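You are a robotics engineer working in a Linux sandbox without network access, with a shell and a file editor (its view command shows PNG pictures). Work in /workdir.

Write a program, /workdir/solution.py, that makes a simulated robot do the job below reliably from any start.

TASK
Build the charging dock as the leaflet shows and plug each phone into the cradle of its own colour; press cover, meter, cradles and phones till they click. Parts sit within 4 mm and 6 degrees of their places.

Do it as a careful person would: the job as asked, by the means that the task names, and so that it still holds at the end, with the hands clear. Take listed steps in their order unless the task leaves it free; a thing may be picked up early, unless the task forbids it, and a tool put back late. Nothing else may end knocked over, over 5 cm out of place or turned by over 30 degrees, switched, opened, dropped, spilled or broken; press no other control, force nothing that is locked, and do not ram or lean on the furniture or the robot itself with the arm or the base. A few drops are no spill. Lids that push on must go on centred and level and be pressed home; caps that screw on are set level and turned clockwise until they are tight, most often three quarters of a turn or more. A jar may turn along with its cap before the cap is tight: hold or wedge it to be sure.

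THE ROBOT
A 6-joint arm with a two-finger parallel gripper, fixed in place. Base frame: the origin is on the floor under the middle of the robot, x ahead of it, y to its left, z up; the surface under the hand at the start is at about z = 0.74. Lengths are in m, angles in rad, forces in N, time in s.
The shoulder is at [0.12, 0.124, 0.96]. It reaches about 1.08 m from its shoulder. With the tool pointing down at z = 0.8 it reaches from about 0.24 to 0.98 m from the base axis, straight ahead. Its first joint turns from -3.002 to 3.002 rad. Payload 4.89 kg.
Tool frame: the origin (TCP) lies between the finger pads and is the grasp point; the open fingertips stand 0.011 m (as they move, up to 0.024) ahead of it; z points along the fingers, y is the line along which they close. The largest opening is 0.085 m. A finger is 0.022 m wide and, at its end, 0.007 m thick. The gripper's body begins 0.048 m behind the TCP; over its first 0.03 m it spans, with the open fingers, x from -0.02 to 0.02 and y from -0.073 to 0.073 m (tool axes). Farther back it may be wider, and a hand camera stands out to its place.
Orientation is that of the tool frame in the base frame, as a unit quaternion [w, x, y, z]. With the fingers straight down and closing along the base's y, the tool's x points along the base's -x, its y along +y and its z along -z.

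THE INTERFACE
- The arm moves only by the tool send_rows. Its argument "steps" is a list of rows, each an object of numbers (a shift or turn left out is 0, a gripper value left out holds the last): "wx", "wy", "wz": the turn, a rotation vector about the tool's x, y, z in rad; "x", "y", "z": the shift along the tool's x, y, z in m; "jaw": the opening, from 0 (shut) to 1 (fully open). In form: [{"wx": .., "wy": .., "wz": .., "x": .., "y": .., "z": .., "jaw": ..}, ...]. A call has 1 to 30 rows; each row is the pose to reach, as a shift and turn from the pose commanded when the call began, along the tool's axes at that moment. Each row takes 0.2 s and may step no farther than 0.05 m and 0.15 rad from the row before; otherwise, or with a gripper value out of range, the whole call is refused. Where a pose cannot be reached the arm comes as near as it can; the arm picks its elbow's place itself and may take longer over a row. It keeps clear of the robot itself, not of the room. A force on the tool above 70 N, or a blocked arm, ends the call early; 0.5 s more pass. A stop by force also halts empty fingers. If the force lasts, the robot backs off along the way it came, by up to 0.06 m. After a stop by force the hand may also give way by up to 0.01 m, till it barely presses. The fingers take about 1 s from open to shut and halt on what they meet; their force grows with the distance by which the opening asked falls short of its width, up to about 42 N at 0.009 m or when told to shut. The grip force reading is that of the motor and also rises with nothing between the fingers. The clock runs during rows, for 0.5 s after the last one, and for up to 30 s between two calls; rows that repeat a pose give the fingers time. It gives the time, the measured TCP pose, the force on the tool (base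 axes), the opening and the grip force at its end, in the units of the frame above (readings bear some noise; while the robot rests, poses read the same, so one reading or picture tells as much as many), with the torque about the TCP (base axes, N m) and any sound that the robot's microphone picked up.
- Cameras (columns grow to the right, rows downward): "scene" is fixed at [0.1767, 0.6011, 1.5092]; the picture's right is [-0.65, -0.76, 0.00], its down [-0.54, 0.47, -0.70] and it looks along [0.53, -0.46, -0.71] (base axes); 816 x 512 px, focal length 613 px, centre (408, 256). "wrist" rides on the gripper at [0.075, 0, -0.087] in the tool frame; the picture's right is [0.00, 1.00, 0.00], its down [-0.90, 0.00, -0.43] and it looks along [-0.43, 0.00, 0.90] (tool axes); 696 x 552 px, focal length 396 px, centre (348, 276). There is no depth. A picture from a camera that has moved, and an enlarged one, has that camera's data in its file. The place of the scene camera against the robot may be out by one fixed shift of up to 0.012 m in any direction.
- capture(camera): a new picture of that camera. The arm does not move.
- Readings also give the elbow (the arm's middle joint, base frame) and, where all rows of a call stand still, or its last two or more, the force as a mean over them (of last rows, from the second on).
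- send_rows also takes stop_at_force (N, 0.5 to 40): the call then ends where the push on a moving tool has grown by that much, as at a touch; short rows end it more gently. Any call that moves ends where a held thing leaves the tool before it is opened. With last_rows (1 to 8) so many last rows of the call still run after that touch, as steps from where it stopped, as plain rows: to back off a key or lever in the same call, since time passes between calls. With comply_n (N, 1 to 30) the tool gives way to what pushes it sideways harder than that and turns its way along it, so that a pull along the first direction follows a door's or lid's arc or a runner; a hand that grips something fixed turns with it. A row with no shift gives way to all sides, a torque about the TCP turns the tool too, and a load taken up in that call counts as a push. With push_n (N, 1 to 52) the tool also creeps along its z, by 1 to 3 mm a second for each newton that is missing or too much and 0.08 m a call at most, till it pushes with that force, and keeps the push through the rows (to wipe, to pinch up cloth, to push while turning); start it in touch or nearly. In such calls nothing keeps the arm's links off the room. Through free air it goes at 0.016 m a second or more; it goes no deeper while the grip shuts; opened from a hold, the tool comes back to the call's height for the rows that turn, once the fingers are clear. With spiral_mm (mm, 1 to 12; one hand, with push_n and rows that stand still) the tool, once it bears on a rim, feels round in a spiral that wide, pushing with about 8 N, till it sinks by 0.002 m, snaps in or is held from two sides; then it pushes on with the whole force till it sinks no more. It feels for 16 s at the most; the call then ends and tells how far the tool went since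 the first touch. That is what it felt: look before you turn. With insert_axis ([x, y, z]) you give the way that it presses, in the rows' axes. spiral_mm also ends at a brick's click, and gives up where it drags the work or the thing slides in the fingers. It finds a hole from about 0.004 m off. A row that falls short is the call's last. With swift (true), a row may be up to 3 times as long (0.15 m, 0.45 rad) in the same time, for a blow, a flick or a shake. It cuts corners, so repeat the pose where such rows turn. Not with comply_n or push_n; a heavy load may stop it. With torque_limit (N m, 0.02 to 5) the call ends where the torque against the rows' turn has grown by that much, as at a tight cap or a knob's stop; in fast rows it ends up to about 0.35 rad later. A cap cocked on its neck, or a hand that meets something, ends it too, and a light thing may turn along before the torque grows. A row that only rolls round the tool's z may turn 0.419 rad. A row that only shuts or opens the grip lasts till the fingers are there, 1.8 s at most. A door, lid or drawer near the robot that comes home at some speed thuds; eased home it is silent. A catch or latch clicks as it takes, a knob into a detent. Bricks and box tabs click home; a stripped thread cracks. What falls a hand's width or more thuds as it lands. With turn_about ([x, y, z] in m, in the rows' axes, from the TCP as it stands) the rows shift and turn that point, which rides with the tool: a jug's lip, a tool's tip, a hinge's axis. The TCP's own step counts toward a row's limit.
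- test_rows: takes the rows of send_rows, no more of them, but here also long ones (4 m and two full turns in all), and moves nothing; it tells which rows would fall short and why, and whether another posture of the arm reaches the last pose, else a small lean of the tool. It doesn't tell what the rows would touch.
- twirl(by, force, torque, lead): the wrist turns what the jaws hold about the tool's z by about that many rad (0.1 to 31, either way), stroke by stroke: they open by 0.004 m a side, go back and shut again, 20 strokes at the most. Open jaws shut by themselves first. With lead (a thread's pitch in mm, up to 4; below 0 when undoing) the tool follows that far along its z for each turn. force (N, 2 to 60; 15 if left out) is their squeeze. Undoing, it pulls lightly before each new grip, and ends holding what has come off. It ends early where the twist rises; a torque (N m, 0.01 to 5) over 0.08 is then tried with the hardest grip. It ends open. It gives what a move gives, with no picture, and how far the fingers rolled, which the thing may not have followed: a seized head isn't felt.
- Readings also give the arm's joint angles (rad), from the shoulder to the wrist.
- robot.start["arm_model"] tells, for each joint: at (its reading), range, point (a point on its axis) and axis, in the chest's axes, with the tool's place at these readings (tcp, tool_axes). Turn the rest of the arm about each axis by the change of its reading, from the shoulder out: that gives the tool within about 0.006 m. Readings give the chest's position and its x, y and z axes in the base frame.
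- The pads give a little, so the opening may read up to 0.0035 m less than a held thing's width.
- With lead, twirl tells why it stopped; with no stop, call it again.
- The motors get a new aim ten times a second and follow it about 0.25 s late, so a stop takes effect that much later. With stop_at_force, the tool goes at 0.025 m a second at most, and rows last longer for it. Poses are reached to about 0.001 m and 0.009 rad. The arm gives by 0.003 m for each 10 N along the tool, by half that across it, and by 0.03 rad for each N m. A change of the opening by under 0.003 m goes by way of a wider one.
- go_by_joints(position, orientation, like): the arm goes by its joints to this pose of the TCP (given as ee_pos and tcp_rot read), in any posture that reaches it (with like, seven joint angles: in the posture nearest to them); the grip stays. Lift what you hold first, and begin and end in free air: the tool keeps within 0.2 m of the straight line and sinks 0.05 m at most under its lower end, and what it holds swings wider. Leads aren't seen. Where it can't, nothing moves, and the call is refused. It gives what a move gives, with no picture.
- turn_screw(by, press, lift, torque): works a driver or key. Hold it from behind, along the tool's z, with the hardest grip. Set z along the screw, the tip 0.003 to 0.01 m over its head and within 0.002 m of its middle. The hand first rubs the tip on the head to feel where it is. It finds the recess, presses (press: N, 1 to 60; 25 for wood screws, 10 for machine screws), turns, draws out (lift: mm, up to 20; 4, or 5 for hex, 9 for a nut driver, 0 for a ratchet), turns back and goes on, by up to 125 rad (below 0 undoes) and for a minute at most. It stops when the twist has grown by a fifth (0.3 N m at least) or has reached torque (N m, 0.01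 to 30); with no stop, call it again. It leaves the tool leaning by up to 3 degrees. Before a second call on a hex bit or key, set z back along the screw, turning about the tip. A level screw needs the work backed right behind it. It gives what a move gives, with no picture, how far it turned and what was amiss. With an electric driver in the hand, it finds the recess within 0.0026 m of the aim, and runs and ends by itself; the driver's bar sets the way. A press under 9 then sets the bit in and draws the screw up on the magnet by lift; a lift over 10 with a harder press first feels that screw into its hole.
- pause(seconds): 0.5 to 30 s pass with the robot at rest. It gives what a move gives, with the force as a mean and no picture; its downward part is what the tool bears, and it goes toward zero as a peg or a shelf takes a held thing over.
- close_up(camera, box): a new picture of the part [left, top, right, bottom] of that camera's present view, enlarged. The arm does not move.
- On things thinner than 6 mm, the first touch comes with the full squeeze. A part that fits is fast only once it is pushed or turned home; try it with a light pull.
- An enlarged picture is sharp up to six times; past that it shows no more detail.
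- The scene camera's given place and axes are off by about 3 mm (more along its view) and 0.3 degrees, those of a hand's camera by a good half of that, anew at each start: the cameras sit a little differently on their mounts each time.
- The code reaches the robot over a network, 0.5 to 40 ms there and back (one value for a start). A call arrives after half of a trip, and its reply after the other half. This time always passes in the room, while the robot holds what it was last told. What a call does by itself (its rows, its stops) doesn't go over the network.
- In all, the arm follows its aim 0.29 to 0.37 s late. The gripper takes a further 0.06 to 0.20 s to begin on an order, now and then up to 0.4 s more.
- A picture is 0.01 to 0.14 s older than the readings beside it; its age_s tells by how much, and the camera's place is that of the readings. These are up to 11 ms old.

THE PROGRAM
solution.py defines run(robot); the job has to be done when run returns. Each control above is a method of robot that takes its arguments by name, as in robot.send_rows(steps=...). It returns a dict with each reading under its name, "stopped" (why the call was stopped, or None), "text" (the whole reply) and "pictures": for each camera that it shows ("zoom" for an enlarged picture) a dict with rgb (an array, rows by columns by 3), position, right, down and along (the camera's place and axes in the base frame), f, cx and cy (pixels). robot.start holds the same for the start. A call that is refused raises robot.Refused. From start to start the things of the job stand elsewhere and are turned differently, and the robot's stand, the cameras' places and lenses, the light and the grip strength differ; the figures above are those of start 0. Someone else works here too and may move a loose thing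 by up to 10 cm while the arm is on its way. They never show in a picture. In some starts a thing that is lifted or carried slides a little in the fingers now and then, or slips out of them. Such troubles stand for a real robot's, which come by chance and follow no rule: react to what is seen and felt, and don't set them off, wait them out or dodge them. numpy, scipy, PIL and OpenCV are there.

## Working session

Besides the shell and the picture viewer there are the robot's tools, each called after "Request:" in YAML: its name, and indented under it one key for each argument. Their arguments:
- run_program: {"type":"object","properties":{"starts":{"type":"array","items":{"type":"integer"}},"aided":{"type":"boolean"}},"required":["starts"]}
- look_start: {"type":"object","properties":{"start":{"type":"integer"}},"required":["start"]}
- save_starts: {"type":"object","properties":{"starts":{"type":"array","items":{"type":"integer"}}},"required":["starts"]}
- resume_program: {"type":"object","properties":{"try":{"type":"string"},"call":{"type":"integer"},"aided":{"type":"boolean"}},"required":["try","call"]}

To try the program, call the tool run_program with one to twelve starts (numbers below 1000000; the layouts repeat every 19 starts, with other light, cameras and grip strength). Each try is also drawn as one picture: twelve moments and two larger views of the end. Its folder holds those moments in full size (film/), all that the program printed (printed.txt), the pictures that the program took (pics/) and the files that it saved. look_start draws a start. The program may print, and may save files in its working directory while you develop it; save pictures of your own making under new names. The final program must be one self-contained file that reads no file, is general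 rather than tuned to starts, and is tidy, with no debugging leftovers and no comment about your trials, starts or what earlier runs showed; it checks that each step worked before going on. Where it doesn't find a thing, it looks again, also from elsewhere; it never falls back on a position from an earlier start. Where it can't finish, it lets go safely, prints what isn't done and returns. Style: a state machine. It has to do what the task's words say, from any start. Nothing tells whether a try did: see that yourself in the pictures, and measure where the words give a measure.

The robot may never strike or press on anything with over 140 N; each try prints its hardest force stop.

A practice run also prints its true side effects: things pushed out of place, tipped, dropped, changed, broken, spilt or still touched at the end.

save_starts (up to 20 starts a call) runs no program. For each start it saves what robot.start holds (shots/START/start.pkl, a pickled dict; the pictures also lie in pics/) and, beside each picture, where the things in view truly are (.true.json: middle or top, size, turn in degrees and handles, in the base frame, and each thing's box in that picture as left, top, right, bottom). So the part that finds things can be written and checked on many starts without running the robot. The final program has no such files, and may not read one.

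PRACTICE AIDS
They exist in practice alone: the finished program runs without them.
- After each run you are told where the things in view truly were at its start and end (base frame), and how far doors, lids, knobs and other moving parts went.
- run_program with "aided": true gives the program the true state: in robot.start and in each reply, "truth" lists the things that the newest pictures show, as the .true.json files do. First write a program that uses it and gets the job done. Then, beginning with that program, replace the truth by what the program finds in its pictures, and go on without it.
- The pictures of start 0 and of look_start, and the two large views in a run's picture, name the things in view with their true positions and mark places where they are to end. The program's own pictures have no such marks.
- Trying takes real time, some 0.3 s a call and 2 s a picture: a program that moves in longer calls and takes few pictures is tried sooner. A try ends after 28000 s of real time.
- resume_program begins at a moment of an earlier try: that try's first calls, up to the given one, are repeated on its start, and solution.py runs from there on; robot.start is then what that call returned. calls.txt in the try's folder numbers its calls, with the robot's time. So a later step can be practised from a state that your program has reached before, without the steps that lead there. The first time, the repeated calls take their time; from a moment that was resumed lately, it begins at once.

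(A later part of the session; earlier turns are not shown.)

```bash
cd /workdir/dev && cat src/10_geometry.py src/20_shapes.py | cut -c1-160
```

```text
"""Builds the charging dock and plugs in the phones.

Every part is found with the wrist camera, gripped, measured again in the hand,
lined up over its seat, felt in and pressed home.  Lengths are in metres.
"""
import itertools
import math
from collections import Counter
from dataclasses import dataclass, field, replace
from enum import Enum, auto
from functools import cached_property, lru_cache, partial

import cv2
import numpy as np
from scipy.ndimage import gaussian_filter1d, uniform_filter1d
from scipy.optimize import linear_sum_assignment
from scipy.spatial.transform import Rotation

MM = 1e-3
DEG = math.pi / 180
UP = np.array([0.0, 0.0, 1.0])
HALF_TURN = np.diag([-1.0, -1.0, 1.0, 1.0])


# ---------------------------------------------------------------- geometry

def pose(shift=(0, 0, 0), turn=(0, 0, 0)):
    """A 4x4 pose from a shift and a rotation vector."""
    T = np.eye(4)
    T[:3, :3] = cv2.Rodrigues(np.array(turn, float))[0]
    T[:3, 3] = shift
    return T


def upright(x, y, z, yaw):
    return pose((x, y, z), (0, 0, yaw))


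def inverse(T):
    out = np.eye(4)
    out[:3, :3] = T[:3, :3].T
    out[:3, 3] = -T[:3, :3].T @ T[:3, 3]
    return out


def apply(T, points):
    return np.asarray(points, float) @ T[:3, :3].T + T[:3, 3]


def shifted(T, shift):
    """The pose moved along the base axes."""
    out = T.copy()
    out[:3, 3] += shift
    return out


def jostled(frames, spread, rng):
    """The poses, each moved at random: spread gives three shifts and three turns in its own axes."""
    draws = rng.normal(size=(len(frames), 6)) * spread
    moves = np.tile(np.eye(4), (len(frames), 1, 1))
    moves[:, :3, 3], moves[:, :3, :3] = draws[:, :3], Rotation.from_rotvec(draws[:, 3:]).as_matrix()
    return frames @ moves


def rotvec(T):
    return Rotation.from_matrix(T[:3, :3]).as_rotvec()


def twist(T):
    return np.concatenate([T[:3, 3], rotvec(T)])


def yaw_of(T):
    return math.atan2(T[1, 0], T[0, 0])


def wrap(angle):
    return (angle + math.pi) % (2 * math.pi) - math.pi


def unit(v):
    return v / np.linalg.norm(v, axis=-1, keepdims=True)


class Box:
    """An oriented box, given by a frame and two opposite corners in it."""

    def __init__(self, frame, low, high):
        low, high = np.array(low, float), np.array(high, float)
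        self.frame = frame @ pose((low + high) / 2)
        self.back = inverse(self.frame)
        self.half = np.abs(high - low) / 2

    def local(self, points):
        """The points in the box's axes, one row for each axis."""
        return self.back[:3, :3] @ np.reshape(points, (-1, 3)).T + self.back[:3, 3:]

    def distance(self, points):
        beyond = np.abs(self.local(points)) - self.half[:, None]
        return np.linalg.norm(np.maximum(beyond, 0), axis=0) + np.minimum(beyond.max(0), 0)

    def hides(self, eye, points):
        """Which of the points lie behind the box as seen from the eye."""
        start = self.local(eye)
        ray = self.local(points) - start + 1e-12
        a, b = (-self.half[:, None] - start) / ray, (self.half[:, None] - start) / ray
        enter, leave = np.minimum(a, b).max(0), np.maximum(a, b).min(0)
        return ((enter < leave) & (enter < 0.995) & (leave > 0)).reshape(points.shape[:-1])

    def surface(self, spacing):
        axes = [np.linspace(-h, h, max(2, math.ceil(2 * h / spacing) + 1)) for h in self.half]
        grid = np.stack(np.meshgrid(*axes), -1).reshape(-1, 3)
        return apply(self.frame, grid[(np.abs(grid) > self.half - 1e-9).any(1)])


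# ---------------------------------------------------------------- the parts

@dataclass
class Edges:
    """Points on the straight edges of a thing, with the two faces that meet at each and the number of its line."""
    points: np.ndarray
    tangents: np.ndarray
    faces: np.ndarray
    line: np.ndarray

    @classmethod
    def of(cls, *groups):
        """From groups of lines, each given as its two ends (mm) and the normals of its faces."""
        rows = []
        for k, (a, b, faces) in enumerate(itertools.chain(*groups)):
            span = np.subtract(b, a)
            count = int(np.clip(np.linalg.norm(span) / 3, 3, 20))
            rows += [(point * MM, unit(span), faces, k) for point in np.linspace(a, b, count)]
        return cls(*map(np.array, zip(*rows)))

    def joined(self, other, frame):
        """These edges together with those of a thing that stands at frame."""
        turn = frame[:3, :3].T
        moved = (apply(frame, other.points), other.tangents @ turn, other.faces @ turn, other.line + self.line[-1] + 1)
        return Edges(*map(np.concatenate, zip((self.points, self.tangents, self.faces, self.line), moved)))


def rectangle(x, y, width, length, z=0.0, trim=1.0, on_sides=False):
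    """The four sides of a level rectangle (mm), on a top face or at the foot of the walls."""
    lines = []
    for sign in (1, -1):
        u, v = width / 2, length / 2
        for a, b, wall in (((x - u + trim, y + sign * v, z), (x + u - trim, y + sign * v, z), (0, sign, 0)),
                           ((x + sign * u, y - v + trim, z), (x + sign * u, y + v - trim, z), (sign, 0, 0))):
            lines.append((a, b, (wall, wall) if on_sides else (UP, UP)))
    return lines


def block(width, length, height, trim):
    return rectangle(0, 0, width, length, 0, trim) + rectangle(0, 0, width, length, -height, trim, True)


def plate(thickness, width, height, trim, inset):
    """The edges of an upright plate (mm); its rounded rim shows them a little inside its size."""
    lines = []
    for side in (1, -1):
        x, v, face = side * thickness / 2, width / 2 - inset, (side, 0, 0)
        lines.append(((x, trim - v, -inset), (x, v - trim, -inset), (face, UP)))
        lines.append(((x, trim - v, inset - height), (x, v - trim, inset - height), (face, face)))
        for end in (1, -1):
            lines.append(((x, end * v, -trim), (x, end * v, trim - height), (face, (0, end, 0))))
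    return lines


def wireframe(size):
    """All twelve edges of a block (mm), without its corners; being rounded, they show a little inside its size."""
    half, axes, lines = np.array(size) / 2, np.eye(3), []
    for k, a, b in itertools.product(range(3), (1, -1), (1, -1)):
        faces = a * axes[k - 1], b * axes[k - 2]
        lines.append((*((sum(faces) + end * axes[k]) * (half - 0.5) - UP * half for end in (-0.75, 0.75)), faces))
    return lines


class Marks:
    """Points (mm) of a thing that show a tone, or must not, while one face looks at the camera and another doesn't."""

    def __init__(self, tone, points, face=UP, averted=(0, 0, 0), wanted=True):
        self.tone, self.wanted = tone, wanted
        self.points = np.array(points, float) * MM
        self.face, self.averted = (np.broadcast_to(np.array(n, float), self.points.shape) for n in (face, averted))


def dots(xs, ys, zs=(0,)):
    return list(itertools.product(xs, ys, zs))


def walls(tone, size):
    """Marks halfway up the four walls of a block."""
    half, normals = np.array(size) / 2, np.array([(1, 0, 0), (-1, 0, 0), (0, 1, 0), (0, -1, 0)])
    rows = [((n + share * np.cross(n, UP) - UP) * half, n) for n in normals for share in (-0.4, 0.4)]
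    return Marks(tone, *zip(*rows))


def halo(tone, size, gap):
    """Marks just outside a block's silhouette, where its tone must have ended; with a gap below 0, just inside."""
    half, axes, rows = np.array(size) / 2, np.eye(3), []
    for i, j, k in itertools.permutations(range(3)):
        for a, b in itertools.product((1, -1), repeat=2):
            for share in np.linspace(-0.6, 0.6, 1 + math.ceil(size[k] / 50)):
                edge = (a * axes[i] + b * axes[j] + share * axes[k] - UP) * half
                rows.append((edge + gap * (0.5 * a * axes[i] + b * axes[j]), a * axes[i], b * axes[j]))
    return Marks(tone, *zip(*rows), wanted=gap < 0)


@dataclass
class Face:
    """A face of a thing: its frame within the thing's, and the thing's size along that frame's axes."""
    frame: np.ndarray
    size: np.ndarray

    @property
    def rest(self):
        """The thing's pose when it lies at the origin with this face up."""
        return pose(UP * self.size[2]) @ inverse(self.frame)


@dataclass(eq=False)
class Kind:
    """A kind of thing.  Its frame lies in the middle of its top face; its front is at -y.

    A part goes down by sink from its first touch to its seat, and then stands out by proud, if that limits the grip.
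    """
    size: np.ndarray
    edges: Edges
    marks: list
    tone: str = None
    symmetric: bool = False
    grip_depth: float = 0.0
    sink: float = 0.0
    proud: float = math.inf
    hover: float = 52 * MM
    play: float = 1.2 * MM
    clicks: bool = False
    least_merit: float = 0.6

    @property
    def height(self):
        return self.size[2]

    def box(self, frame, margin=0.0):
        u, v = self.size[:2] / 2 + margin
        return Box(frame, (-u, -v, -self.height), (u, v, margin))

    def turned(self, turn):
        """The pose of the thing turned about its middle."""
        return pose(-UP * self.height / 2, turn) @ pose(UP * self.height / 2)

    @cached_property
    def faces(self):
        """The top, the two ends, the two sides and the bottom."""
        faces = []
        for quarters in ((0, 0, 0), (1, 0, 0), (-1, 0, 0), (0, 1, 0), (0, -1, 0), (2, 0, 0)):
            turned = self.turned(np.multiply(quarters, math.pi / 2))
            size = np.abs(self.size @ turned[:3, :3])
            faces.append(Face(turned @ pose(UP * (size[2] - self.height) / 2), size))
        return faces

    @cached_property
    def all_round(self):
        """The same kind, described so that it can be told from any side."""
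        on_top = (np.abs(self.edges.points[:, :2]) < self.size[:2] / 2 - 2 * MM).all(1)
        features = Edges(*(values[on_top] for values in vars(self.edges).values()))
        return replace(self, edges=Edges.of(wireframe(self.size / MM)).joined(features, np.eye(4)),
                       marks=[halo(self.tone, self.size / MM, -2)], least_merit=0.42)


def mm(*lengths):
    return np.array(lengths) * MM


OWN = None
COLOURS = ("purple", "blue", "green", "yellow", "red")
BAY_X = [49 - 42 * i for i in range(5)]
SLOT_X = [70 - 42 * i for i in range(6)]
MODULE_X = 118
TAB_Y = -50.5

DOCK = Kind(
    mm(305, 116, 22),
    Edges.of(rectangle(0, 0, 305, 116, trim=9), rectangle(MODULE_X, 0, 41, 57),
             *[rectangle(x, 0, 22.8, 84.8) for x in BAY_X],
             *[rectangle(x, TAB_Y, 22, 9, 0.45) for x in BAY_X],
             *[rectangle(x, 0, 4.9, 70.9) for x in SLOT_X]),
    [Marks(colour, dots((x, x - 6, x + 6), [TAB_Y])) for colour, x in zip(COLOURS, BAY_X)])
MODULE = Kind(
    mm(40, 56, 28),
    Edges.of(rectangle(0, 0, 40, 56, -0.7, 4), rectangle(0, 0, 40, 56, -27.3, 4, True),
             rectangle(0, -16.1, 28.9, 9.4, 0.1)),
    [Marks("yellow", dots((0, -6, 6, -11, 11), (-16, -14, -18))),
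     Marks("pale", dots((-16, -8, 0, 8, 16), (-7, 24)) + dots((-17, 17), (3, 13))),
     Marks("yellow", dots((-18, 18), [-16]) + dots((-10, 0, 10), (-25, -8)), wanted=False)],
    tone="pale", grip_depth=16 * MM, sink=10 * MM)
COVER = Kind(
    mm(48, 64, 28),
    Edges.of(block(48, 64, 28, 6), rectangle(0, 0, 31, 45), rectangle(0, -27.2, 30, 5, 0.6)),
    [Marks("orange", dots((0, -6, 6, -12, 12), [-27.2])),
     Marks("pale", dots((-20, 20), (-18, -6, 6, 18)) + dots((-12, 0, 12), [27])),
     Marks("orange", dots((-20, 20), [-25]) + dots((-10, 0, 10), (-36, -18)), wanted=False)],
    tone="pale", grip_depth=21 * MM, sink=18 * MM, clicks=True)
METER = Kind(
    mm(30, 44, 16),
    Edges.of(rectangle(0, 0, 29.8, 43.4, -0.7, 4), rectangle(0, 0, 29.8, 43.4, -15.3, 4, True),
             rectangle(0, 6.15, 23.7, 22, 0.3)),
    [Marks("red", dots((0, -1.5, 1.5), [-12.7]) + dots([0], (-11.2, -14.2))),
     Marks("red", dots((-8, 8), (-17, -9)) + dots([0], (-21, -5)), wanted=False),
     Marks("pale", dots((-8, 0, 8), (-2, 6.3, 14.5))), walls("dark", (30, 44, 16))],
    tone="dark", grip_depth=10 * MM, sink=7.5 * MM, proud=8.5 * MM, clicks=True)
CRADLE = Kind(
    mm(22, 84, 28),
    Edges.of(block(22, 84, 28, 3), rectangle(0, 0, 10, 73.6)),
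    [Marks(OWN, dots((8, -8), (0, -19, 19, -38, 38))), halo(OWN, (22, 84, 28), 5)],
    tone=OWN, symmetric=True, grip_depth=19.5 * MM, sink=6 * MM, clicks=True)
DIVIDER = Kind(
    mm(4, 70, 80),
    Edges.of(plate(4, 70, 80, 9, 0.3)),
    [Marks("pale", dots([0], (0, -12, 12, -24, 24), [-1]))],
    tone="pale", symmetric=True, grip_depth=26 * MM, sink=14 * MM)
PHONE = Kind(
    mm(8.4, 72, 148),
    Edges.of(plate(7.8, 72, 148, 11, 1.2)),
    [Marks(OWN, dots([0], (0, -12, 12, -24, 24), [-1])),
     Marks(OWN, dots([4], (10, 18, 26), (-12, -20, -28)), face=(1, 0, 0)),
     Marks(OWN, dots([-4], (-10, -18, -26), (-12, -20, -28)), face=(-1, 0, 0), wanted=False)],
    tone=OWN, grip_depth=30 * MM, sink=20 * MM, hover=100 * MM, play=2.5 * MM, clicks=True, least_merit=0.5)


def rack(length, width, height, slot_xs, slot_size):
    edges = Edges.of(block(length, width, height, 10), *[rectangle(x, 0, *slot_size) for x in slot_xs])
    rim = dots(np.linspace(-0.46, 0.46, 9) * length, (4 - width / 2, width / 2 - 4))
    ends = dots((5 - length / 2, length / 2 - 5), np.linspace(-0.3, 0.3, 4) * width)
    marks = [Marks("olive", rim + ends), halo("olive", (length, width, height), 5)]
    return Kind(mm(length, width, height), edges, marks, symmetric=True, least_merit=0.45)


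DIVIDER_RACK_X = [32 * (i - 2.5) for i in range(6)]
PHONE_RACK_X = [40 * (i - 2) for i in range(5)]
DIVIDER_RACK = rack(188.5, 88.4, 22, DIVIDER_RACK_X, (4.9, 70.9))
PHONE_RACK = rack(210, 94, 35, PHONE_RACK_X, (10, 73.6))


class LeaningBoard(Kind):
    """The leaflet's board.  Its frame lies over its foot, as high as its top; it leans toward +x."""
    LEAN = 30 * DEG

    @classmethod
    def spot(cls, right, up):
        """A point of the sheet (mm), counted from the middle of its lower edge."""
        return up * math.sin(cls.LEAN), -right, (up - 333) * math.cos(cls.LEAN)

    def box(self, frame, margin=0.0):
        sheet = frame @ pose((0, 0, -self.height), (0, self.LEAN, 0))
        return Box(sheet, (-margin, -0.212 - margin, 0), (0.015, 0.212 + margin, 0.335))


def leaflet():
    spot, faces = LeaningBoard.spot, (UP, UP)
    rows = [(-201, 201, 7), (-201, 201, 95), (-201, 201, 183), (79, 190, 25), (79, 190, 71)]
    columns = [(-201.5, 8, 182), (-67.2, 8, 182), (67.2, 8, 182), (201.5, 8, 182), (74, 30, 66), (195, 30, 66)]
    edges = Edges.of([(spot(a, up), spot(b, up), faces) for a, b, up in rows],
                     [(spot(right, a), spot(right, b), faces) for right, a, b in columns])
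    bars = [Marks(colour, [spot(88 + 17.5 * i, up) for up in (48, 39, 57)]) for i, colour in enumerate(COLOURS[:0:-1])]
    paper = Marks("pale", [spot(right, up) for right in (-190, -75, -60, 60, 190) for up in (16, 81)])
    return LeaningBoard(mm(167, 420, 288), edges, [*bars, paper], least_merit=0.4)


BOARD = leaflet()
```

```bash
cd /workdir/dev && cat src/30_vision.py; ls ../runs/035_start114 | sed -n 70,110p
```

```text
# ---------------------------------------------------------------- seeing

TABLE_Z = 0.741
CAMERA_LEAN = math.atan2(75, 157)
MOUNT = pose((0.07508, 0, -0.08724), (0, -CAMERA_LEAN, 0)) @ pose(turn=(0, 0, math.pi / 2))


def fingertip(opening):
    """How far the fingertips stand ahead of the TCP: they swing on an arc."""
    return min(0.024, math.sqrt(0.05715 ** 2 - (opening / 2 - 0.0049) ** 2) - 0.0320)


def hand_boxes(tool, opening):
    """The gripper with its camera, fingers first."""
    tip, pad = fingertip(opening), opening / 2
    boxes = []
    for s in (1, -1):
        boxes += [Box(tool, (-0.011, s * pad, tip - 0.007), (0.011, s * (pad + 0.007), tip)),
                  Box(tool, (-0.011, s * pad, tip - 0.042), (0.011, s * (pad + 0.014), tip - 0.007)),
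                  Box(tool, (-0.018, s * pad, tip - 0.060), (0.018, s * (pad + 0.031), tip - 0.041)),
                  Box(tool, (-0.018, s * 0.010, tip - 0.078), (0.018, s * (0.054 + 0.45 * pad), tip - 0.060))]
    return boxes + [Box(tool, (-0.020, -0.068, -0.095), (0.020, 0.068, -0.054)),
                    Box(tool, (-0.038, -0.038, -0.200), (0.038, 0.038, -0.090)),
                    Box(tool, (-0.054, -0.019, -0.120), (-0.030, 0.019, -0.078)),
                    Box(tool, (0.060, -0.014, -0.120), (0.097, 0.014, -0.078))]


# The hues (degrees) of the coloured tones.
HUES = {"red": (-25, 15), "orange": (5, 42), "yellow": (33, 70), "olive": (50, 85),
        "green": (105, 170), "blue": (200, 242), "purple": (250, 305)}


def white_of(views):
    """The colour in which the camera shows light, neutral things."""
    pixels = np.vstack([view.rgb[::4, ::4].reshape(-1, 3) for view in views])
    most, least = pixels.max(1), pixels.min(1)
    neutral = (most - least < 0.22 * most) & (most < 250)
    white = np.median(pixels[neutral & (most >= np.median(most[neutral]))], axis=0)
    return white / white.mean() * np.percentile(most, 90)


class View:
    """A picture with the place of its camera.

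    Of a held thing there may be several layers, taken over different ground; only edges that all of them have count.
    """

    def __init__(self, picture, camera, blinds=(), white=(200, 200, 200)):
        self.rgb = picture["rgb"].astype(np.float32)
        self.layers = [self.rgb]
        self.white = white
        self.focal = picture["f"]
        self.centre = np.array([picture["cx"], picture["cy"]]) - 0.5
        self.camera = camera
        self.blinds = list(blinds)

    @property
    def eye(self):
        return self.camera[:3, 3]

    def project(self, points):
        local = apply(inverse(self.camera), points)
        return self.centre + self.focal * local[..., :2] / np.maximum(local[..., 2:], 1e-3)

    def on_plane(self, pixels, z):
        """Where the rays through the pixels meet the level plane at height z."""
        flat = (np.asarray(pixels, float) - self.centre) / self.focal
        rays = np.concatenate([flat, np.ones_like(flat[..., :1])], -1) @ self.camera[:3, :3].T
        return self.eye + rays * ((z - self.eye[2]) / np.minimum(rays[..., 2:], -1e-3))

    def shows(self, points, blinds=(), border=4):
        pixels = self.project(points)
        seen = ((pixels > border) & (pixels < np.array(self.rgb.shape[1::-1]) - border)).all(-1)
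        for box in (*self.blinds, *blinds):
            seen &= ~box.hides(self.eye, points)
        return seen

    @staticmethod
    def sample(pixels, image):
        values = cv2.remap(image, np.asarray(pixels, np.float32), None, cv2.INTER_LINEAR, None, cv2.BORDER_REPLICATE)
        return values.reshape(pixels.shape[:-1] + values.shape[2:])

    @cached_property
    def tones(self):
        """Masks of the tones.  A colour counts where it is about as strong as anywhere nearby."""
        smooth = cv2.GaussianBlur(self.rgb, (3, 3), 0.6) / np.float32(self.white)
        hue, saturation, value = cv2.split(cv2.cvtColor(smooth, cv2.COLOR_RGB2HSV))
        side = 2 * round(0.010 * self.focal / (self.eye[2] - TABLE_Z)) + 1
        window = cv2.getStructuringElement(cv2.MORPH_RECT, (side, side))
        masks = {"pale": (saturation < 0.22) & (value > 0.55), "dark": value < 0.42}
        masks["pale", "border"] = masks["pale"] & (value > 1.3 * cv2.erode(value, window))
        for name, (low, high) in HUES.items():
            chroma = saturation * value * ((hue - low) % 360 < high - low)
            masks[name] = chroma > np.maximum(0.11, 0.5 * cv2.dilate(chroma, window))
            masks[name, "border"] = masks[name] & (chroma > 2 * cv2.erode(chroma, window))
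        return {name: mask.astype(np.float32) for name, mask in masks.items()}

    def place_marks(self, marks, frames):
        """For each of the poses, the pixels of the marks and which of them are turned toward the camera."""
        local = (inverse(self.camera)[:3] @ frames).astype(np.float32)
        eye = -np.einsum("nij,ni->nj", local[:, :, :3], local[:, :, 3])
        face, averted = (eye @ n.T - (marks.points * n).sum(1) for n in (marks.face, marks.averted))
        x, y, depth = (local[:, k, :3] @ np.float32(marks.points.T) + local[:, k, 3:] for k in range(3))
        pixels = np.dstack([self.focal * x / depth + self.centre[0], self.focal * y / depth + self.centre[1]])
        return pixels, (face > 0.01) & (averted < 0.01)

    def count_marks(self, marks, colour, frames, blinds=None):
        """For each of the poses, how many of the marks look right and how many are in sight."""
        pixels, seen = self.place_marks(marks, frames)
        if blinds is not None:
            seen &= self.shows(marks.points @ frames[:, :3, :3].transpose(0, 2, 1) + frames[:, None, :3, 3], blinds)
        tone = self.sample(pixels, self.tones[marks.tone or colour])
        return ((tone if marks.wanted else 1 - tone) * seen).sum(1), seen.sum(1)

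    def prominence(self, kind, colour, frames, gap):
        """For each of the poses, how well a block of the kind's size and tone would stand out there (0 to 1)."""
        (inner, seen), (outer, _) = (self.place_marks(halo(OWN, kind.size / MM, g), frames) for g in (-gap, gap))
        inside, outside = self.sample(inner, self.rgb), self.sample(outer, self.rgb)
        step = np.linalg.norm(inside - outside, axis=2) / (inside.mean(2) + outside.mean(2) + 120)
        tone = 0.3 + 0.7 * self.sample(inner, self.tones[kind.tone or colour])
        return (seen * tone * step / (step + 0.05)).sum(1) / (seen.sum(1) + 1)

    def outline(self, edges, frame, blinds=()):
        """The visible edge points: their indices, pixels and normals in the picture."""
        sight = unit(apply(inverse(frame), self.eye) - edges.points)
        points = apply(frame, edges.points)
        facing = np.einsum("nfk,nk->nf", edges.faces, sight).max(1) > 0.03
        index = np.flatnonzero(facing & self.shows(points, blinds))
        pixels = self.project(points[index])
        along = unit(self.project(points[index] + 1e-4 * edges.tangents[index] @ frame[:3, :3].T) - pixels)
        return index, pixels, along[:, ::-1] * (-1, 1)

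    def leverage(self, points, frame, normals):
        """Pixels by which points move along their normals per twist of the thing, then of the camera."""
        to_camera = inverse(self.camera) @ frame
        local = apply(to_camera, points)
        depthwise = -(normals * local[:, :2]).sum(1) / local[:, 2]
        pull = np.column_stack([normals, depthwise]) * self.focal / local[:, 2:]
        own = pull @ to_camera[:3, :3]
        return np.hstack([own, np.cross(points, own), -pull, -np.cross(local, pull)])

    def contrast(self, pixels, normals, steps):
        """How strong an edge the picture has at the steps along each normal."""
        grid = pixels[:, None] + steps[:, None] * normals[:, None]
        along = normals[:, None, ::-1] * (1, -1)
        strengths = []
        for layer in self.layers:
            profile = sum(self.sample(grid + k * along, layer) for k in (-2, -1, 0, 1, 2)) / 5
            level = gaussian_filter1d(profile.mean(2), 4, axis=1) + 60
            strengths.append(np.linalg.norm(gaussian_filter1d(profile, 1.5, axis=1, order=1), axis=2) / level)
        return np.min(strengths, axis=0)

    def find_edges(self, pixels, normals, lines, reach):
        """For each point, the offset along its normal to the picture's edge, and that edge's strength."""
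        steps = np.arange(-reach - 3, reach + 3.1, 0.5)
        strength = self.contrast(pixels, normals, steps)
        merit = np.sqrt(strength)
        for line in np.unique(lines):
            merit[lines == line] += uniform_filter1d(merit[lines == line], 5, axis=0)
        peak = (strength >= np.roll(strength, 1, 1)) & (strength >= np.roll(strength, -1, 1)) & (abs(steps) <= reach)
        merit *= peak * np.exp(-0.5 * (steps / reach) ** 2)
        rows, best = np.arange(len(pixels)), np.clip(merit.argmax(1), 1, len(steps) - 2)
        before, top, after = (strength[rows, best + k] for k in (-1, 0, 1))
        offset = steps[best] + 0.25 * (before - after) / np.minimum(before - 2 * top + after, -1e-9)
        return offset, peak[rows, best] * top


@dataclass
class Fit:
    """A thing's pose, the share of its edge points that lie on edges, and the share that is in sight.

    Its merit (0 to 1) counts the colours too.
    """
    frame: np.ndarray
    support: float = 0.0
    seen: float = 0.0
    merit: float = 0.0
    convincing: bool = False
    mount: np.ndarray = field(default_factory=lambda: np.eye(4))


def rough_fit(views, edges, frame, slack, blinds, judge):
    """Tries many poses within the slack and keeps the one whose edges show best and which the judge likes."""
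    spread = np.random.default_rng(0).normal(size=(4000, 6)) * np.linspace(0, 1, 4000)[:, None] ** 0.25
    for share in (1, 0.5, 0.25):
        trials = spread * slack * share
        score = np.zeros(len(trials))
        for view in views:
            index, pixels, normals = view.outline(edges, frame, blinds)
            if len(index) >= 5:
                moves = view.leverage(edges.points[index], frame, normals)[:, :6] @ trials.T
                reach = min(150, 3 * moves.std() + 3)
                strength = view.contrast(pixels, normals, np.arange(-reach, reach, 0.5))
                merit = gaussian_filter1d(strength / (strength + 0.02), reach / 20, axis=1)
                at = np.clip(2 * (moves + reach) + 0.5, 0, merit.shape[1] - 1).astype(int)
                score += np.take_along_axis(merit, at, 1).sum(0)
        score *= 1 - 0.01 * ((share * spread) ** 2).sum(1)
        best = np.argsort(-score)[:300]
        frames = np.array([frame @ pose(trial[:3], trial[3:]) for trial in trials[best]])
        frame = frames[np.argmax(score[best] * (1 + judge(frames)))]
    return frame


def fit_edges(views, edges, guess, slack, blinds, judge=lambda frames: 0, mount_slack=0.0):
    """Moves a thing's pose till its edges lie on those in the pictures.

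    slack tells how far the guess is trusted (three shifts, three turns, in the thing's axes).
    With mount_slack the camera's seat on the hand is fitted as well and the views are corrected.
    """
    stiffness = 1 / np.concatenate([slack, np.full(6, mount_slack + 1e-9)]) ** 2
    fit = Fit(rough_fit(views, edges, guess, np.array(slack), blinds, judge))
    for reach in np.array([1, 0.7, 0.45, 0.3, 0.2, 0, 0]) * (2 * MM + mount_slack):
        rows, misses, weights, widths = [], [], [], []
        for view in views:
            index, pixels, normals = view.outline(edges, fit.frame, blinds)
            if len(index) >= 5:
                rows.append(view.leverage(edges.points[index], fit.frame, normals))
                width = max(2.5, reach * np.median(np.linalg.norm(rows[-1][:, :3], axis=1)))
                offset, strength = view.find_edges(pixels, normals, edges.line[index], width)
                misses.append(offset)
                weights.append(np.clip((strength - 0.004) / 0.012, 0, 1))
                widths.append(np.full(len(index), width))
        if not rows:
            return Fit(guess)
        J, miss, weight, width = np.vstack(rows), *map(np.concatenate, (misses, weights, widths))
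        drift = np.concatenate([twist(inverse(guess) @ fit.frame), twist(fit.mount)])
        step = np.zeros(12)
        for softness in (1, 0.5, 0.25, 0.2):
            w = weight / (1 + ((miss - J @ step) / (softness * width)) ** 2) ** 2 / (0.5 * width) ** 2
            step = np.linalg.solve((J.T * w) @ J + np.diag(stiffness), (J.T * w) @ miss - stiffness * drift)
        fit.frame = fit.frame @ pose(step[:3], step[3:6])
        if mount_slack:
            fit.mount = fit.mount @ pose(step[6:9], step[9:])
            for view in views:
                view.camera = view.camera @ pose(step[6:9], step[9:])
        fit.support = float(np.mean(weight * (np.abs(miss - J @ step) < 1.3)))
        fit.seen = len(miss) / len(edges.points) / len(views)
    return fit


def likeness(views, kind, colour, frames, blinds=()):
    """For each of the poses, how well the colours in the pictures match the thing's marks (0 to 1).

    Glare can blank a glossy face in some of the pictures, so those that agree count for more.
    """
    shares = []
    for marks in kind.marks:
        right, seen = np.stack([view.count_marks(marks, colour, frames, blinds) for view in views], axis=1)
        trust = 0.2 + right / np.maximum(seen, 1)
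        share = (trust * right).sum(0) / np.maximum((trust * seen).sum(0), 1e-9)
        shares.append((share * seen.sum(0) + 0.4) / (seen.sum(0) + 0.5))
    return np.sqrt(np.mean(shares, axis=0) * np.min(shares, axis=0))


def distinct(frames, merits, apart):
    """The best few of the poses that lie so far apart."""
    frames, best = frames[np.argsort(-merits)], []
    while len(frames) and len(best) < 4:
        best.append(frames[0])
        frames = frames[np.linalg.norm(frames[:, :3, 3] - frames[0, :3, 3], axis=1) > apart]
    return best


def sightings(view, kind, colour, rest, blinds):
    """The likeliest poses of a thing in one picture; rest is its pose when it stands at the origin."""
    anchor, grain = kind.marks[0].points[0], max(2.5 * MM, kind.size.max() / 70)
    height = apply(rest, anchor)[2]
    pixels = np.argwhere(view.tones[kind.marks[0].tone or colour, "border"])[:, ::-1]
    seeds = np.unique(np.round(view.on_plane(pixels, height)[:, :2] / grain), axis=0) * grain
    seeds = np.column_stack([seeds, np.full(len(seeds), height)])
    near = np.hypot(seeds[:, 0], seeds[:, 1]) < (1.25 if kind is BOARD else 1.08)
    seeds = seeds[(seeds[:, 0] > 0.2) & near & view.shows(seeds, blinds)]
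    frames, merits = [], []
    for yaw in np.arange(0, math.pi if kind.symmetric else 2 * math.pi, 2 * grain / kind.size.max()):
        turned = upright(0, 0, 0, yaw) @ rest
        tried = np.tile(turned, (len(seeds), 1, 1))
        tried[:, :3, 3] += seeds - apply(turned, anchor)
        merit = np.ones(len(tried))
        for marks in kind.marks:
            if len(tried):
                right, seen = view.count_marks(marks, colour, tried)
                share = (right + 0.25) / (seen + 0.5)
                tried, merit = tried[share > 0.55], (merit * share)[share > 0.55]
        frames.append(tried)
        merits.append(merit)
    return distinct(np.concatenate(frames), np.concatenate(merits), kind.size[:2].min() / 3)


def tumbles(views, kind, colour, spot, levels, boxes):
    """The likeliest poses of a part that fell near a spot and lies any way round, outside the boxes."""
    def merits_of(frames, gap):
        middles = frames[:, :3, 3] - frames[:, :3, 2] * kind.height / 2
        free = np.min([box.distance(middles) for box in boxes], axis=0) > kind.size.min() / 4
        return free * sum(view.prominence(kind, colour, frames, gap) for view in views)

    rng, frames = np.random.default_rng(0), []
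    for level, face in itertools.product(levels, kind.faces[:2] + kind.faces[3:4]):
        tried = jostled(np.tile(pose((*spot[:2], level)), (30000, 1, 1)), (0.06, 0.06, 0, 0, 0, 10), rng) @ face.rest
        frames.append(tried[np.argsort(-merits_of(tried, 4))[:30]])
    frames = np.concatenate(frames)
    for gap in (4, 4, 3, 3, 2, 2, 1.5, 1.5):
        brood = jostled(np.repeat(frames, 60, 0), np.repeat((0.5 * MM, 0.02), 3) * gap, rng)
        brood[::60] = frames
        merits = merits_of(brood, gap).reshape(-1, 60)
        frames = brood[60 * np.arange(len(frames)) + merits.argmax(1)]
    return distinct(frames, merits.max(1), 8 * MM)
m066_LOCATE_divider3.jpg
m067_ALIGN_dock.jpg
m068_ALIGN_divider3.jpg
m069_ALIGN_divider3.jpg
m070_CHECK_dock.jpg
m071_CHECK_divider3.jpg
m072_LOCATE_divider4.jpg
measures.pkl
pics
printed.txt
recover.pkl
rummage.pkl
solution.py
state109.pkl
state115.pkl
state129.pkl
state135.pkl
state136.pkl
state148.pkl
state154.pkl
state169.pkl
state179.pkl
state185.pkl
state20.pkl
state200.pkl
state206.pkl
state220.pkl
state226.pkl
state244.pkl
state250.pkl
state26.pkl
state268.pkl
state274.pkl
state292.pkl
state298.pkl
state299.pkl
state311.pkl
state323.pkl
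state335.pkl
state347.pkl
state359.pkl
```

```bash
cd /workdir/dev && cat dbg.py; cat t_turn.py; ls ../runs/035_start114/film ../runs/035_start114/pics | tail -30
```

```text
import pickle,time as _time,os,builtins,copy
def dprint(*a):
    with open('log.txt','a') as f: builtins.print(*[' '.join(str(x).split()) if not isinstance(x,str) else x for x in a],file=f)
np.set_printoptions(suppress=True,linewidth=170,precision=1)
STD={'stopped','time','ee_pos','tcp_rot','wrist_force','torque','grip_width','gripper_force','joint angles','elbow',"joints allow a turn about the tool's z of",'chest position','chest axes','text','pictures','truth','mean force'}
_read=Arm.read
G={'t':0,'n':0,'pic':0,'job':None,'state':'','nums':{}}
def _rd(s,o):
    _read(s,o); s.reply=o; G['t']=o['time']; G['n']+=1
    ex=[l[:150] for l in o['text'].split('\n') if l.split(':')[0] not in STD]
    if o['stopped']: ex.append('STOPPED '+str(o['stopped'])[:150])
    if ex: dprint('  >>',G['n']-1,ex)
Arm.read=_rd
def tw(T): return twist(T)*1000
def draw(view,edges,frame,bl,name):
    im=np.clip(view.rgb,0,255).astype(np.uint8).copy()
    for u in view.outline(edges,frame,bl)[1]: cv2.circle(im,(int(u[0]*16),int(u[1]*16)),14,(255,0,255),-1,cv2.LINE_AA,4)
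    cv2.imwrite(name,im[...,::-1],[cv2.IMWRITE_JPEG_QUALITY,85])
_look=Arm.look
def _lk(s,window=None):
    G['n']+=1; v=_look(s,window); G['nums'][id(v.rgb)]=G['n']-1; return v
Arm.look=_lk
_fit=fit_edges
def fit_edges(views,edges,guess,slack,blinds,*a,mount_slack=0.0):
    f=_fit(views,edges,guess,slack,blinds,*a,mount_slack=mount_slack); G['last']=(edges,blinds)
    if mount_slack: dprint('  calib',len(views),tw(f.mount),'%.2f'%f.support,tw(f.frame))
    return f
def plain(b): return {t.name:(t.holder.name if t.holder else None,t.local) for t in b.things}
def boxp(b): return (b.frame,b.half)
def viewp(v): return dict(nums=[G['nums'].get(id(l)) for l in v.layers],focal=v.focal,centre=v.centre,camera=v.camera,white=v.white,blinds=[boxp(b) for b in v.blinds])
_measure=Bench.measure
def _ms(s,thing,views,guesses,slack,kind=None):
    f=_measure(s,thing,views,guesses,slack,kind)
    if G['state'] not in('SURVEY','CALIBRATE','SEARCH') and len(guesses):
        guess=guesses[0]
        G['pic']+=1; name='m%03d_%s_%s'%(G['pic'],G['state'],thing.name.replace(' ',''))
        dprint('  fit %s d='%name[:4],thing.name,tw(inverse(guess)@f.frame),'merit %.2f sup %.2f seen %.2f'%(f.merit,f.support,f.seen))
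        draw(views[0],G['last'][0],f.frame,G['last'][1],name+'.jpg')
        with open('measures.pkl','ab') as o: pickle.dump(dict(name=name,thing=thing.name,things=plain(s),table=s.table,views=[viewp(v) for v in views],guess=guess,guesses=guesses,slack=np.array(slack),fit=f.frame,tool=G['job'].arm.tool,allround=bool(kind)),o)
    return f
Bench.measure=_ms
_rummage=Bench.rummage
def _ru(s,part,views,spot):
    with open('rummage.pkl','ab') as o: pickle.dump(dict(n=G['n'],thing=part.name,things=plain(s),table=s.table,views=[viewp(v) for v in views],spot=spot),o)
    r=_rummage(s,part,views,spot); dprint('  rummage',part.name,len(views),r,*((apply(part.frame,(0,0,-part.kind.height/2))*1000,part.frame[2,:3]*100) if r else ())); return r
Bench.rummage=_ru
_search=Bench.search
def _se(s,thing,views):
    r=_search(s,thing,views)
    if not r or G['state']=='SEARCH':
        dprint('  search',thing.name,r,thing.frame[:3,3]*1000 if r else '')
        with open('searches.pkl','ab') as o: pickle.dump(dict(n=G['n'],thing=thing.name,things=plain(s),table=s.table,views=[viewp(v) for v in views]),o)
    return r
Bench.search=_se
_send=Arm.send
def _sd(s,poses,opening=None,**k):
    r=_send(s,poses,opening,**k); j=G['job']
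    if G['state'] in('AIM','INSERT','PRESS') and j.holding and opening is None:
        foot=pose((0,0,-j.part.kind.height)); P=j.bench.place_of(j.part)
        e=tw(inverse(P@foot)@s.tool@j.grip.hold@foot@inverse(j.flip)); c=tw(inverse(P@foot)@s.aim@j.grip.hold@foot)
        dprint('  cmd',c[:3],'is',e[:3],e[3:].round().astype(int),'F',s.force@P[:3,:3])
    if G['state'] in('PUSH','PARK'): dprint('  at',s.tool[:3,3]*1000,s.force)
    if G['state'] in('GRASP','PRESS') and opening is not None: dprint('  asked %.1f'%(opening*1000)) if opening else 0
    if G['state'] in('GRASP','PRESS') and opening is not None: dprint('  grip %.1f F %.1f'%(s.opening*1000,s.reply['gripper_force']),s.force)
    return r
Arm.send=_sd
def _wrap(st):
    name=st.name.lower(); f=getattr(Job,name)
    def g(s):
        G['state']=st.name; G['job']=s
        if st.name not in('CHOOSE','RELEASE'): dprint('[%d t=%.0f] %s %s'%(G['n']-1,G['t'],st.name,s.part.name if s.part and st.name=='LOCATE' else ''))
        if st.name in('LOCATE','SEARCH','CARRY'):
            g_=s.grip
            pickle.dump(dict(state=st.name,things=plain(s.bench),table=s.bench.table,mount=s.arm.mount,white=s.arm.white,off=s.arm.camera_offsets,sounds=dict(s.arm.sounds),aim=s.arm.aim,done=[p.name for p in s.done],part=s.part.name,sought=s.sought and s.sought.name,holding=s.holding,flip=s.flip,grip=g_ and dict(vars(g_)),start={k:s.arm.robot.start[k] for k in('arm_model','chest position')}),open('state%d.pkl'%(G['n']-1),'wb'))
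        t0=_time.process_time(); r=f(s); t0=_time.process_time()-t0
        if t0>8: dprint('  cpu %.0f'%t0)
        if st.name=='LOCATE' and s.grip and s.part.known: y,l=split_turn(s.grip.tool_for(s.part.frame)); dprint('  grip w %.0f yaw %.0f roll %.2f pitch %.2f at'%(s.grip.width*1000,y/DEG,l[0],l[1]),s.part.frame[:3,3]*1000,'up',s.part.frame[2,:3]*100,'askew'*bool(s.grip.askew))
        return r
    setattr(Job,name,g)
for _s in State:
    if _s.name!='DONE': _wrap(_s)
class _Spy:
    def __init__(s,r): s._r=r; s.start=r.start; s.Refused=r.Refused; s.seen={}
    def __getattr__(s,k):
        f=getattr(s._r,k)
        def g(**a):
            try: o=f(**a)
            except s.Refused as e: dprint('  REFUSED',str(e)[:200]); raise
            if o.get('truth'):
                with open('truth.pkl','ab') as h: pickle.dump((G['n']-(k!='send_rows'),o['truth']),h)
            return o
        return g
_recover=Bench.recover
def _rc(s,part,views,spot):
    with open('recover.pkl','ab') as o: pickle.dump(dict(n=G['n'],thing=part.name,things=plain(s),table=s.table,views=[viewp(v) for v in views]),o)
    r=_recover(s,part,views,spot); dprint('  recover',part.name,r,part.holder and part.holder.name,part.frame[:3,3]*1000 if r else ''); return r
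Bench.recover=_rc
_listen=Arm.listen
def _li(s,o):
    _listen(s,o)
    if 'pictures' in o and o.get('heard') and ('zoom' in o['pictures'] or 'ee_pos' not in o): dprint('  HEARD in picture',o['heard'])
    if G['state']=='CHECK' and not G.get('keys') and o.get('pictures'): G['keys']=1; dprint('  keys',list(o))
Arm.listen=_li
def run(robot): Job(_Spy(robot)).run()
from rep import *
import sys,time
run='/workdir/runs/'+sys.argv[1]
ns=sorted(int(f.split('state')[-1][:-4]) for f in glob.glob(run+'/state*.pkl')); n=min(x for x in ns if x>=int(sys.argv[2]))
m=pickle.load(open(run+f'/state{n}.pkl','rb')); K=Kinematics(m['start']); b,N=mkbench(m,K); p=N[m['part']]
print(n,m['state'],p.name,p.frame[:3,3]*1000,p.frame[2,:3]*100,[(t.name,int(1000*t.kind.box(t.frame).distance(p.frame[:3,3])[0])) for t in b.things if t.known and t is not p and t.kind.box(t.frame).distance(p.frame[:3,3])<0.12])
boxes=b.boxes(p)
for c,g in sorted(turning_grips(p.kind,p.upper_face),key=lambda o:o[0])[:10]:
    t=g.tool_for(p.frame); y,l=split_turn(t)
    print('%.1f'%c,g.best_face(p.kind),g.width,'yaw %.0f'%(y/DEG),l[:2]/DEG,K.reaches(t),np.array(K.solve(t))*10,'gap %.1f table %.1f'%(1000*b.clearance([t],hand_points(g.opening),boxes,.02),1000*b.clearance([t],hand_points(g.opening),[],.02)))
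place=b.place_of(p)
for c,g in sorted(turning_grips(p.kind,p.upper_face),key=lambda o:o[0]):
  if not g.askew:
    t=g.tool_for(p.frame); print('%.1f'%c,K.reaches(t),K.reaches(shifted(t,UP*HOVER)),'%.0f'%(1000*b.clearance([t],hand_points(g.opening),boxes,.02)),[(K.reaches(u),K.reaches(shifted(u,UP*0.066)),round(1000*b.clearance([u],hand_points(g.opening),boxes,.02))) for u in (g.tool_for(place),g.tool_for(place@HALF_TURN))])
410_wrist.json
410_wrist.png
412_wrist.json
412_wrist.png
414_wrist.json
414_wrist.png
416_wrist.json
416_wrist.png
419_wrist.json
419_wrist.png
421_wrist.json
421_wrist.png
423_wrist.json
423_wrist.png
425_wrist.json
425_wrist.png
427_wrist.json
427_wrist.png
429_wrist.json
429_wrist.png
431_wrist.json
431_wrist.png
434_wrist.json
434_wrist.png
436_wrist.json
436_wrist.png
438_wrist.json
438_wrist.png
440_wrist.json
440_wrist.png
```

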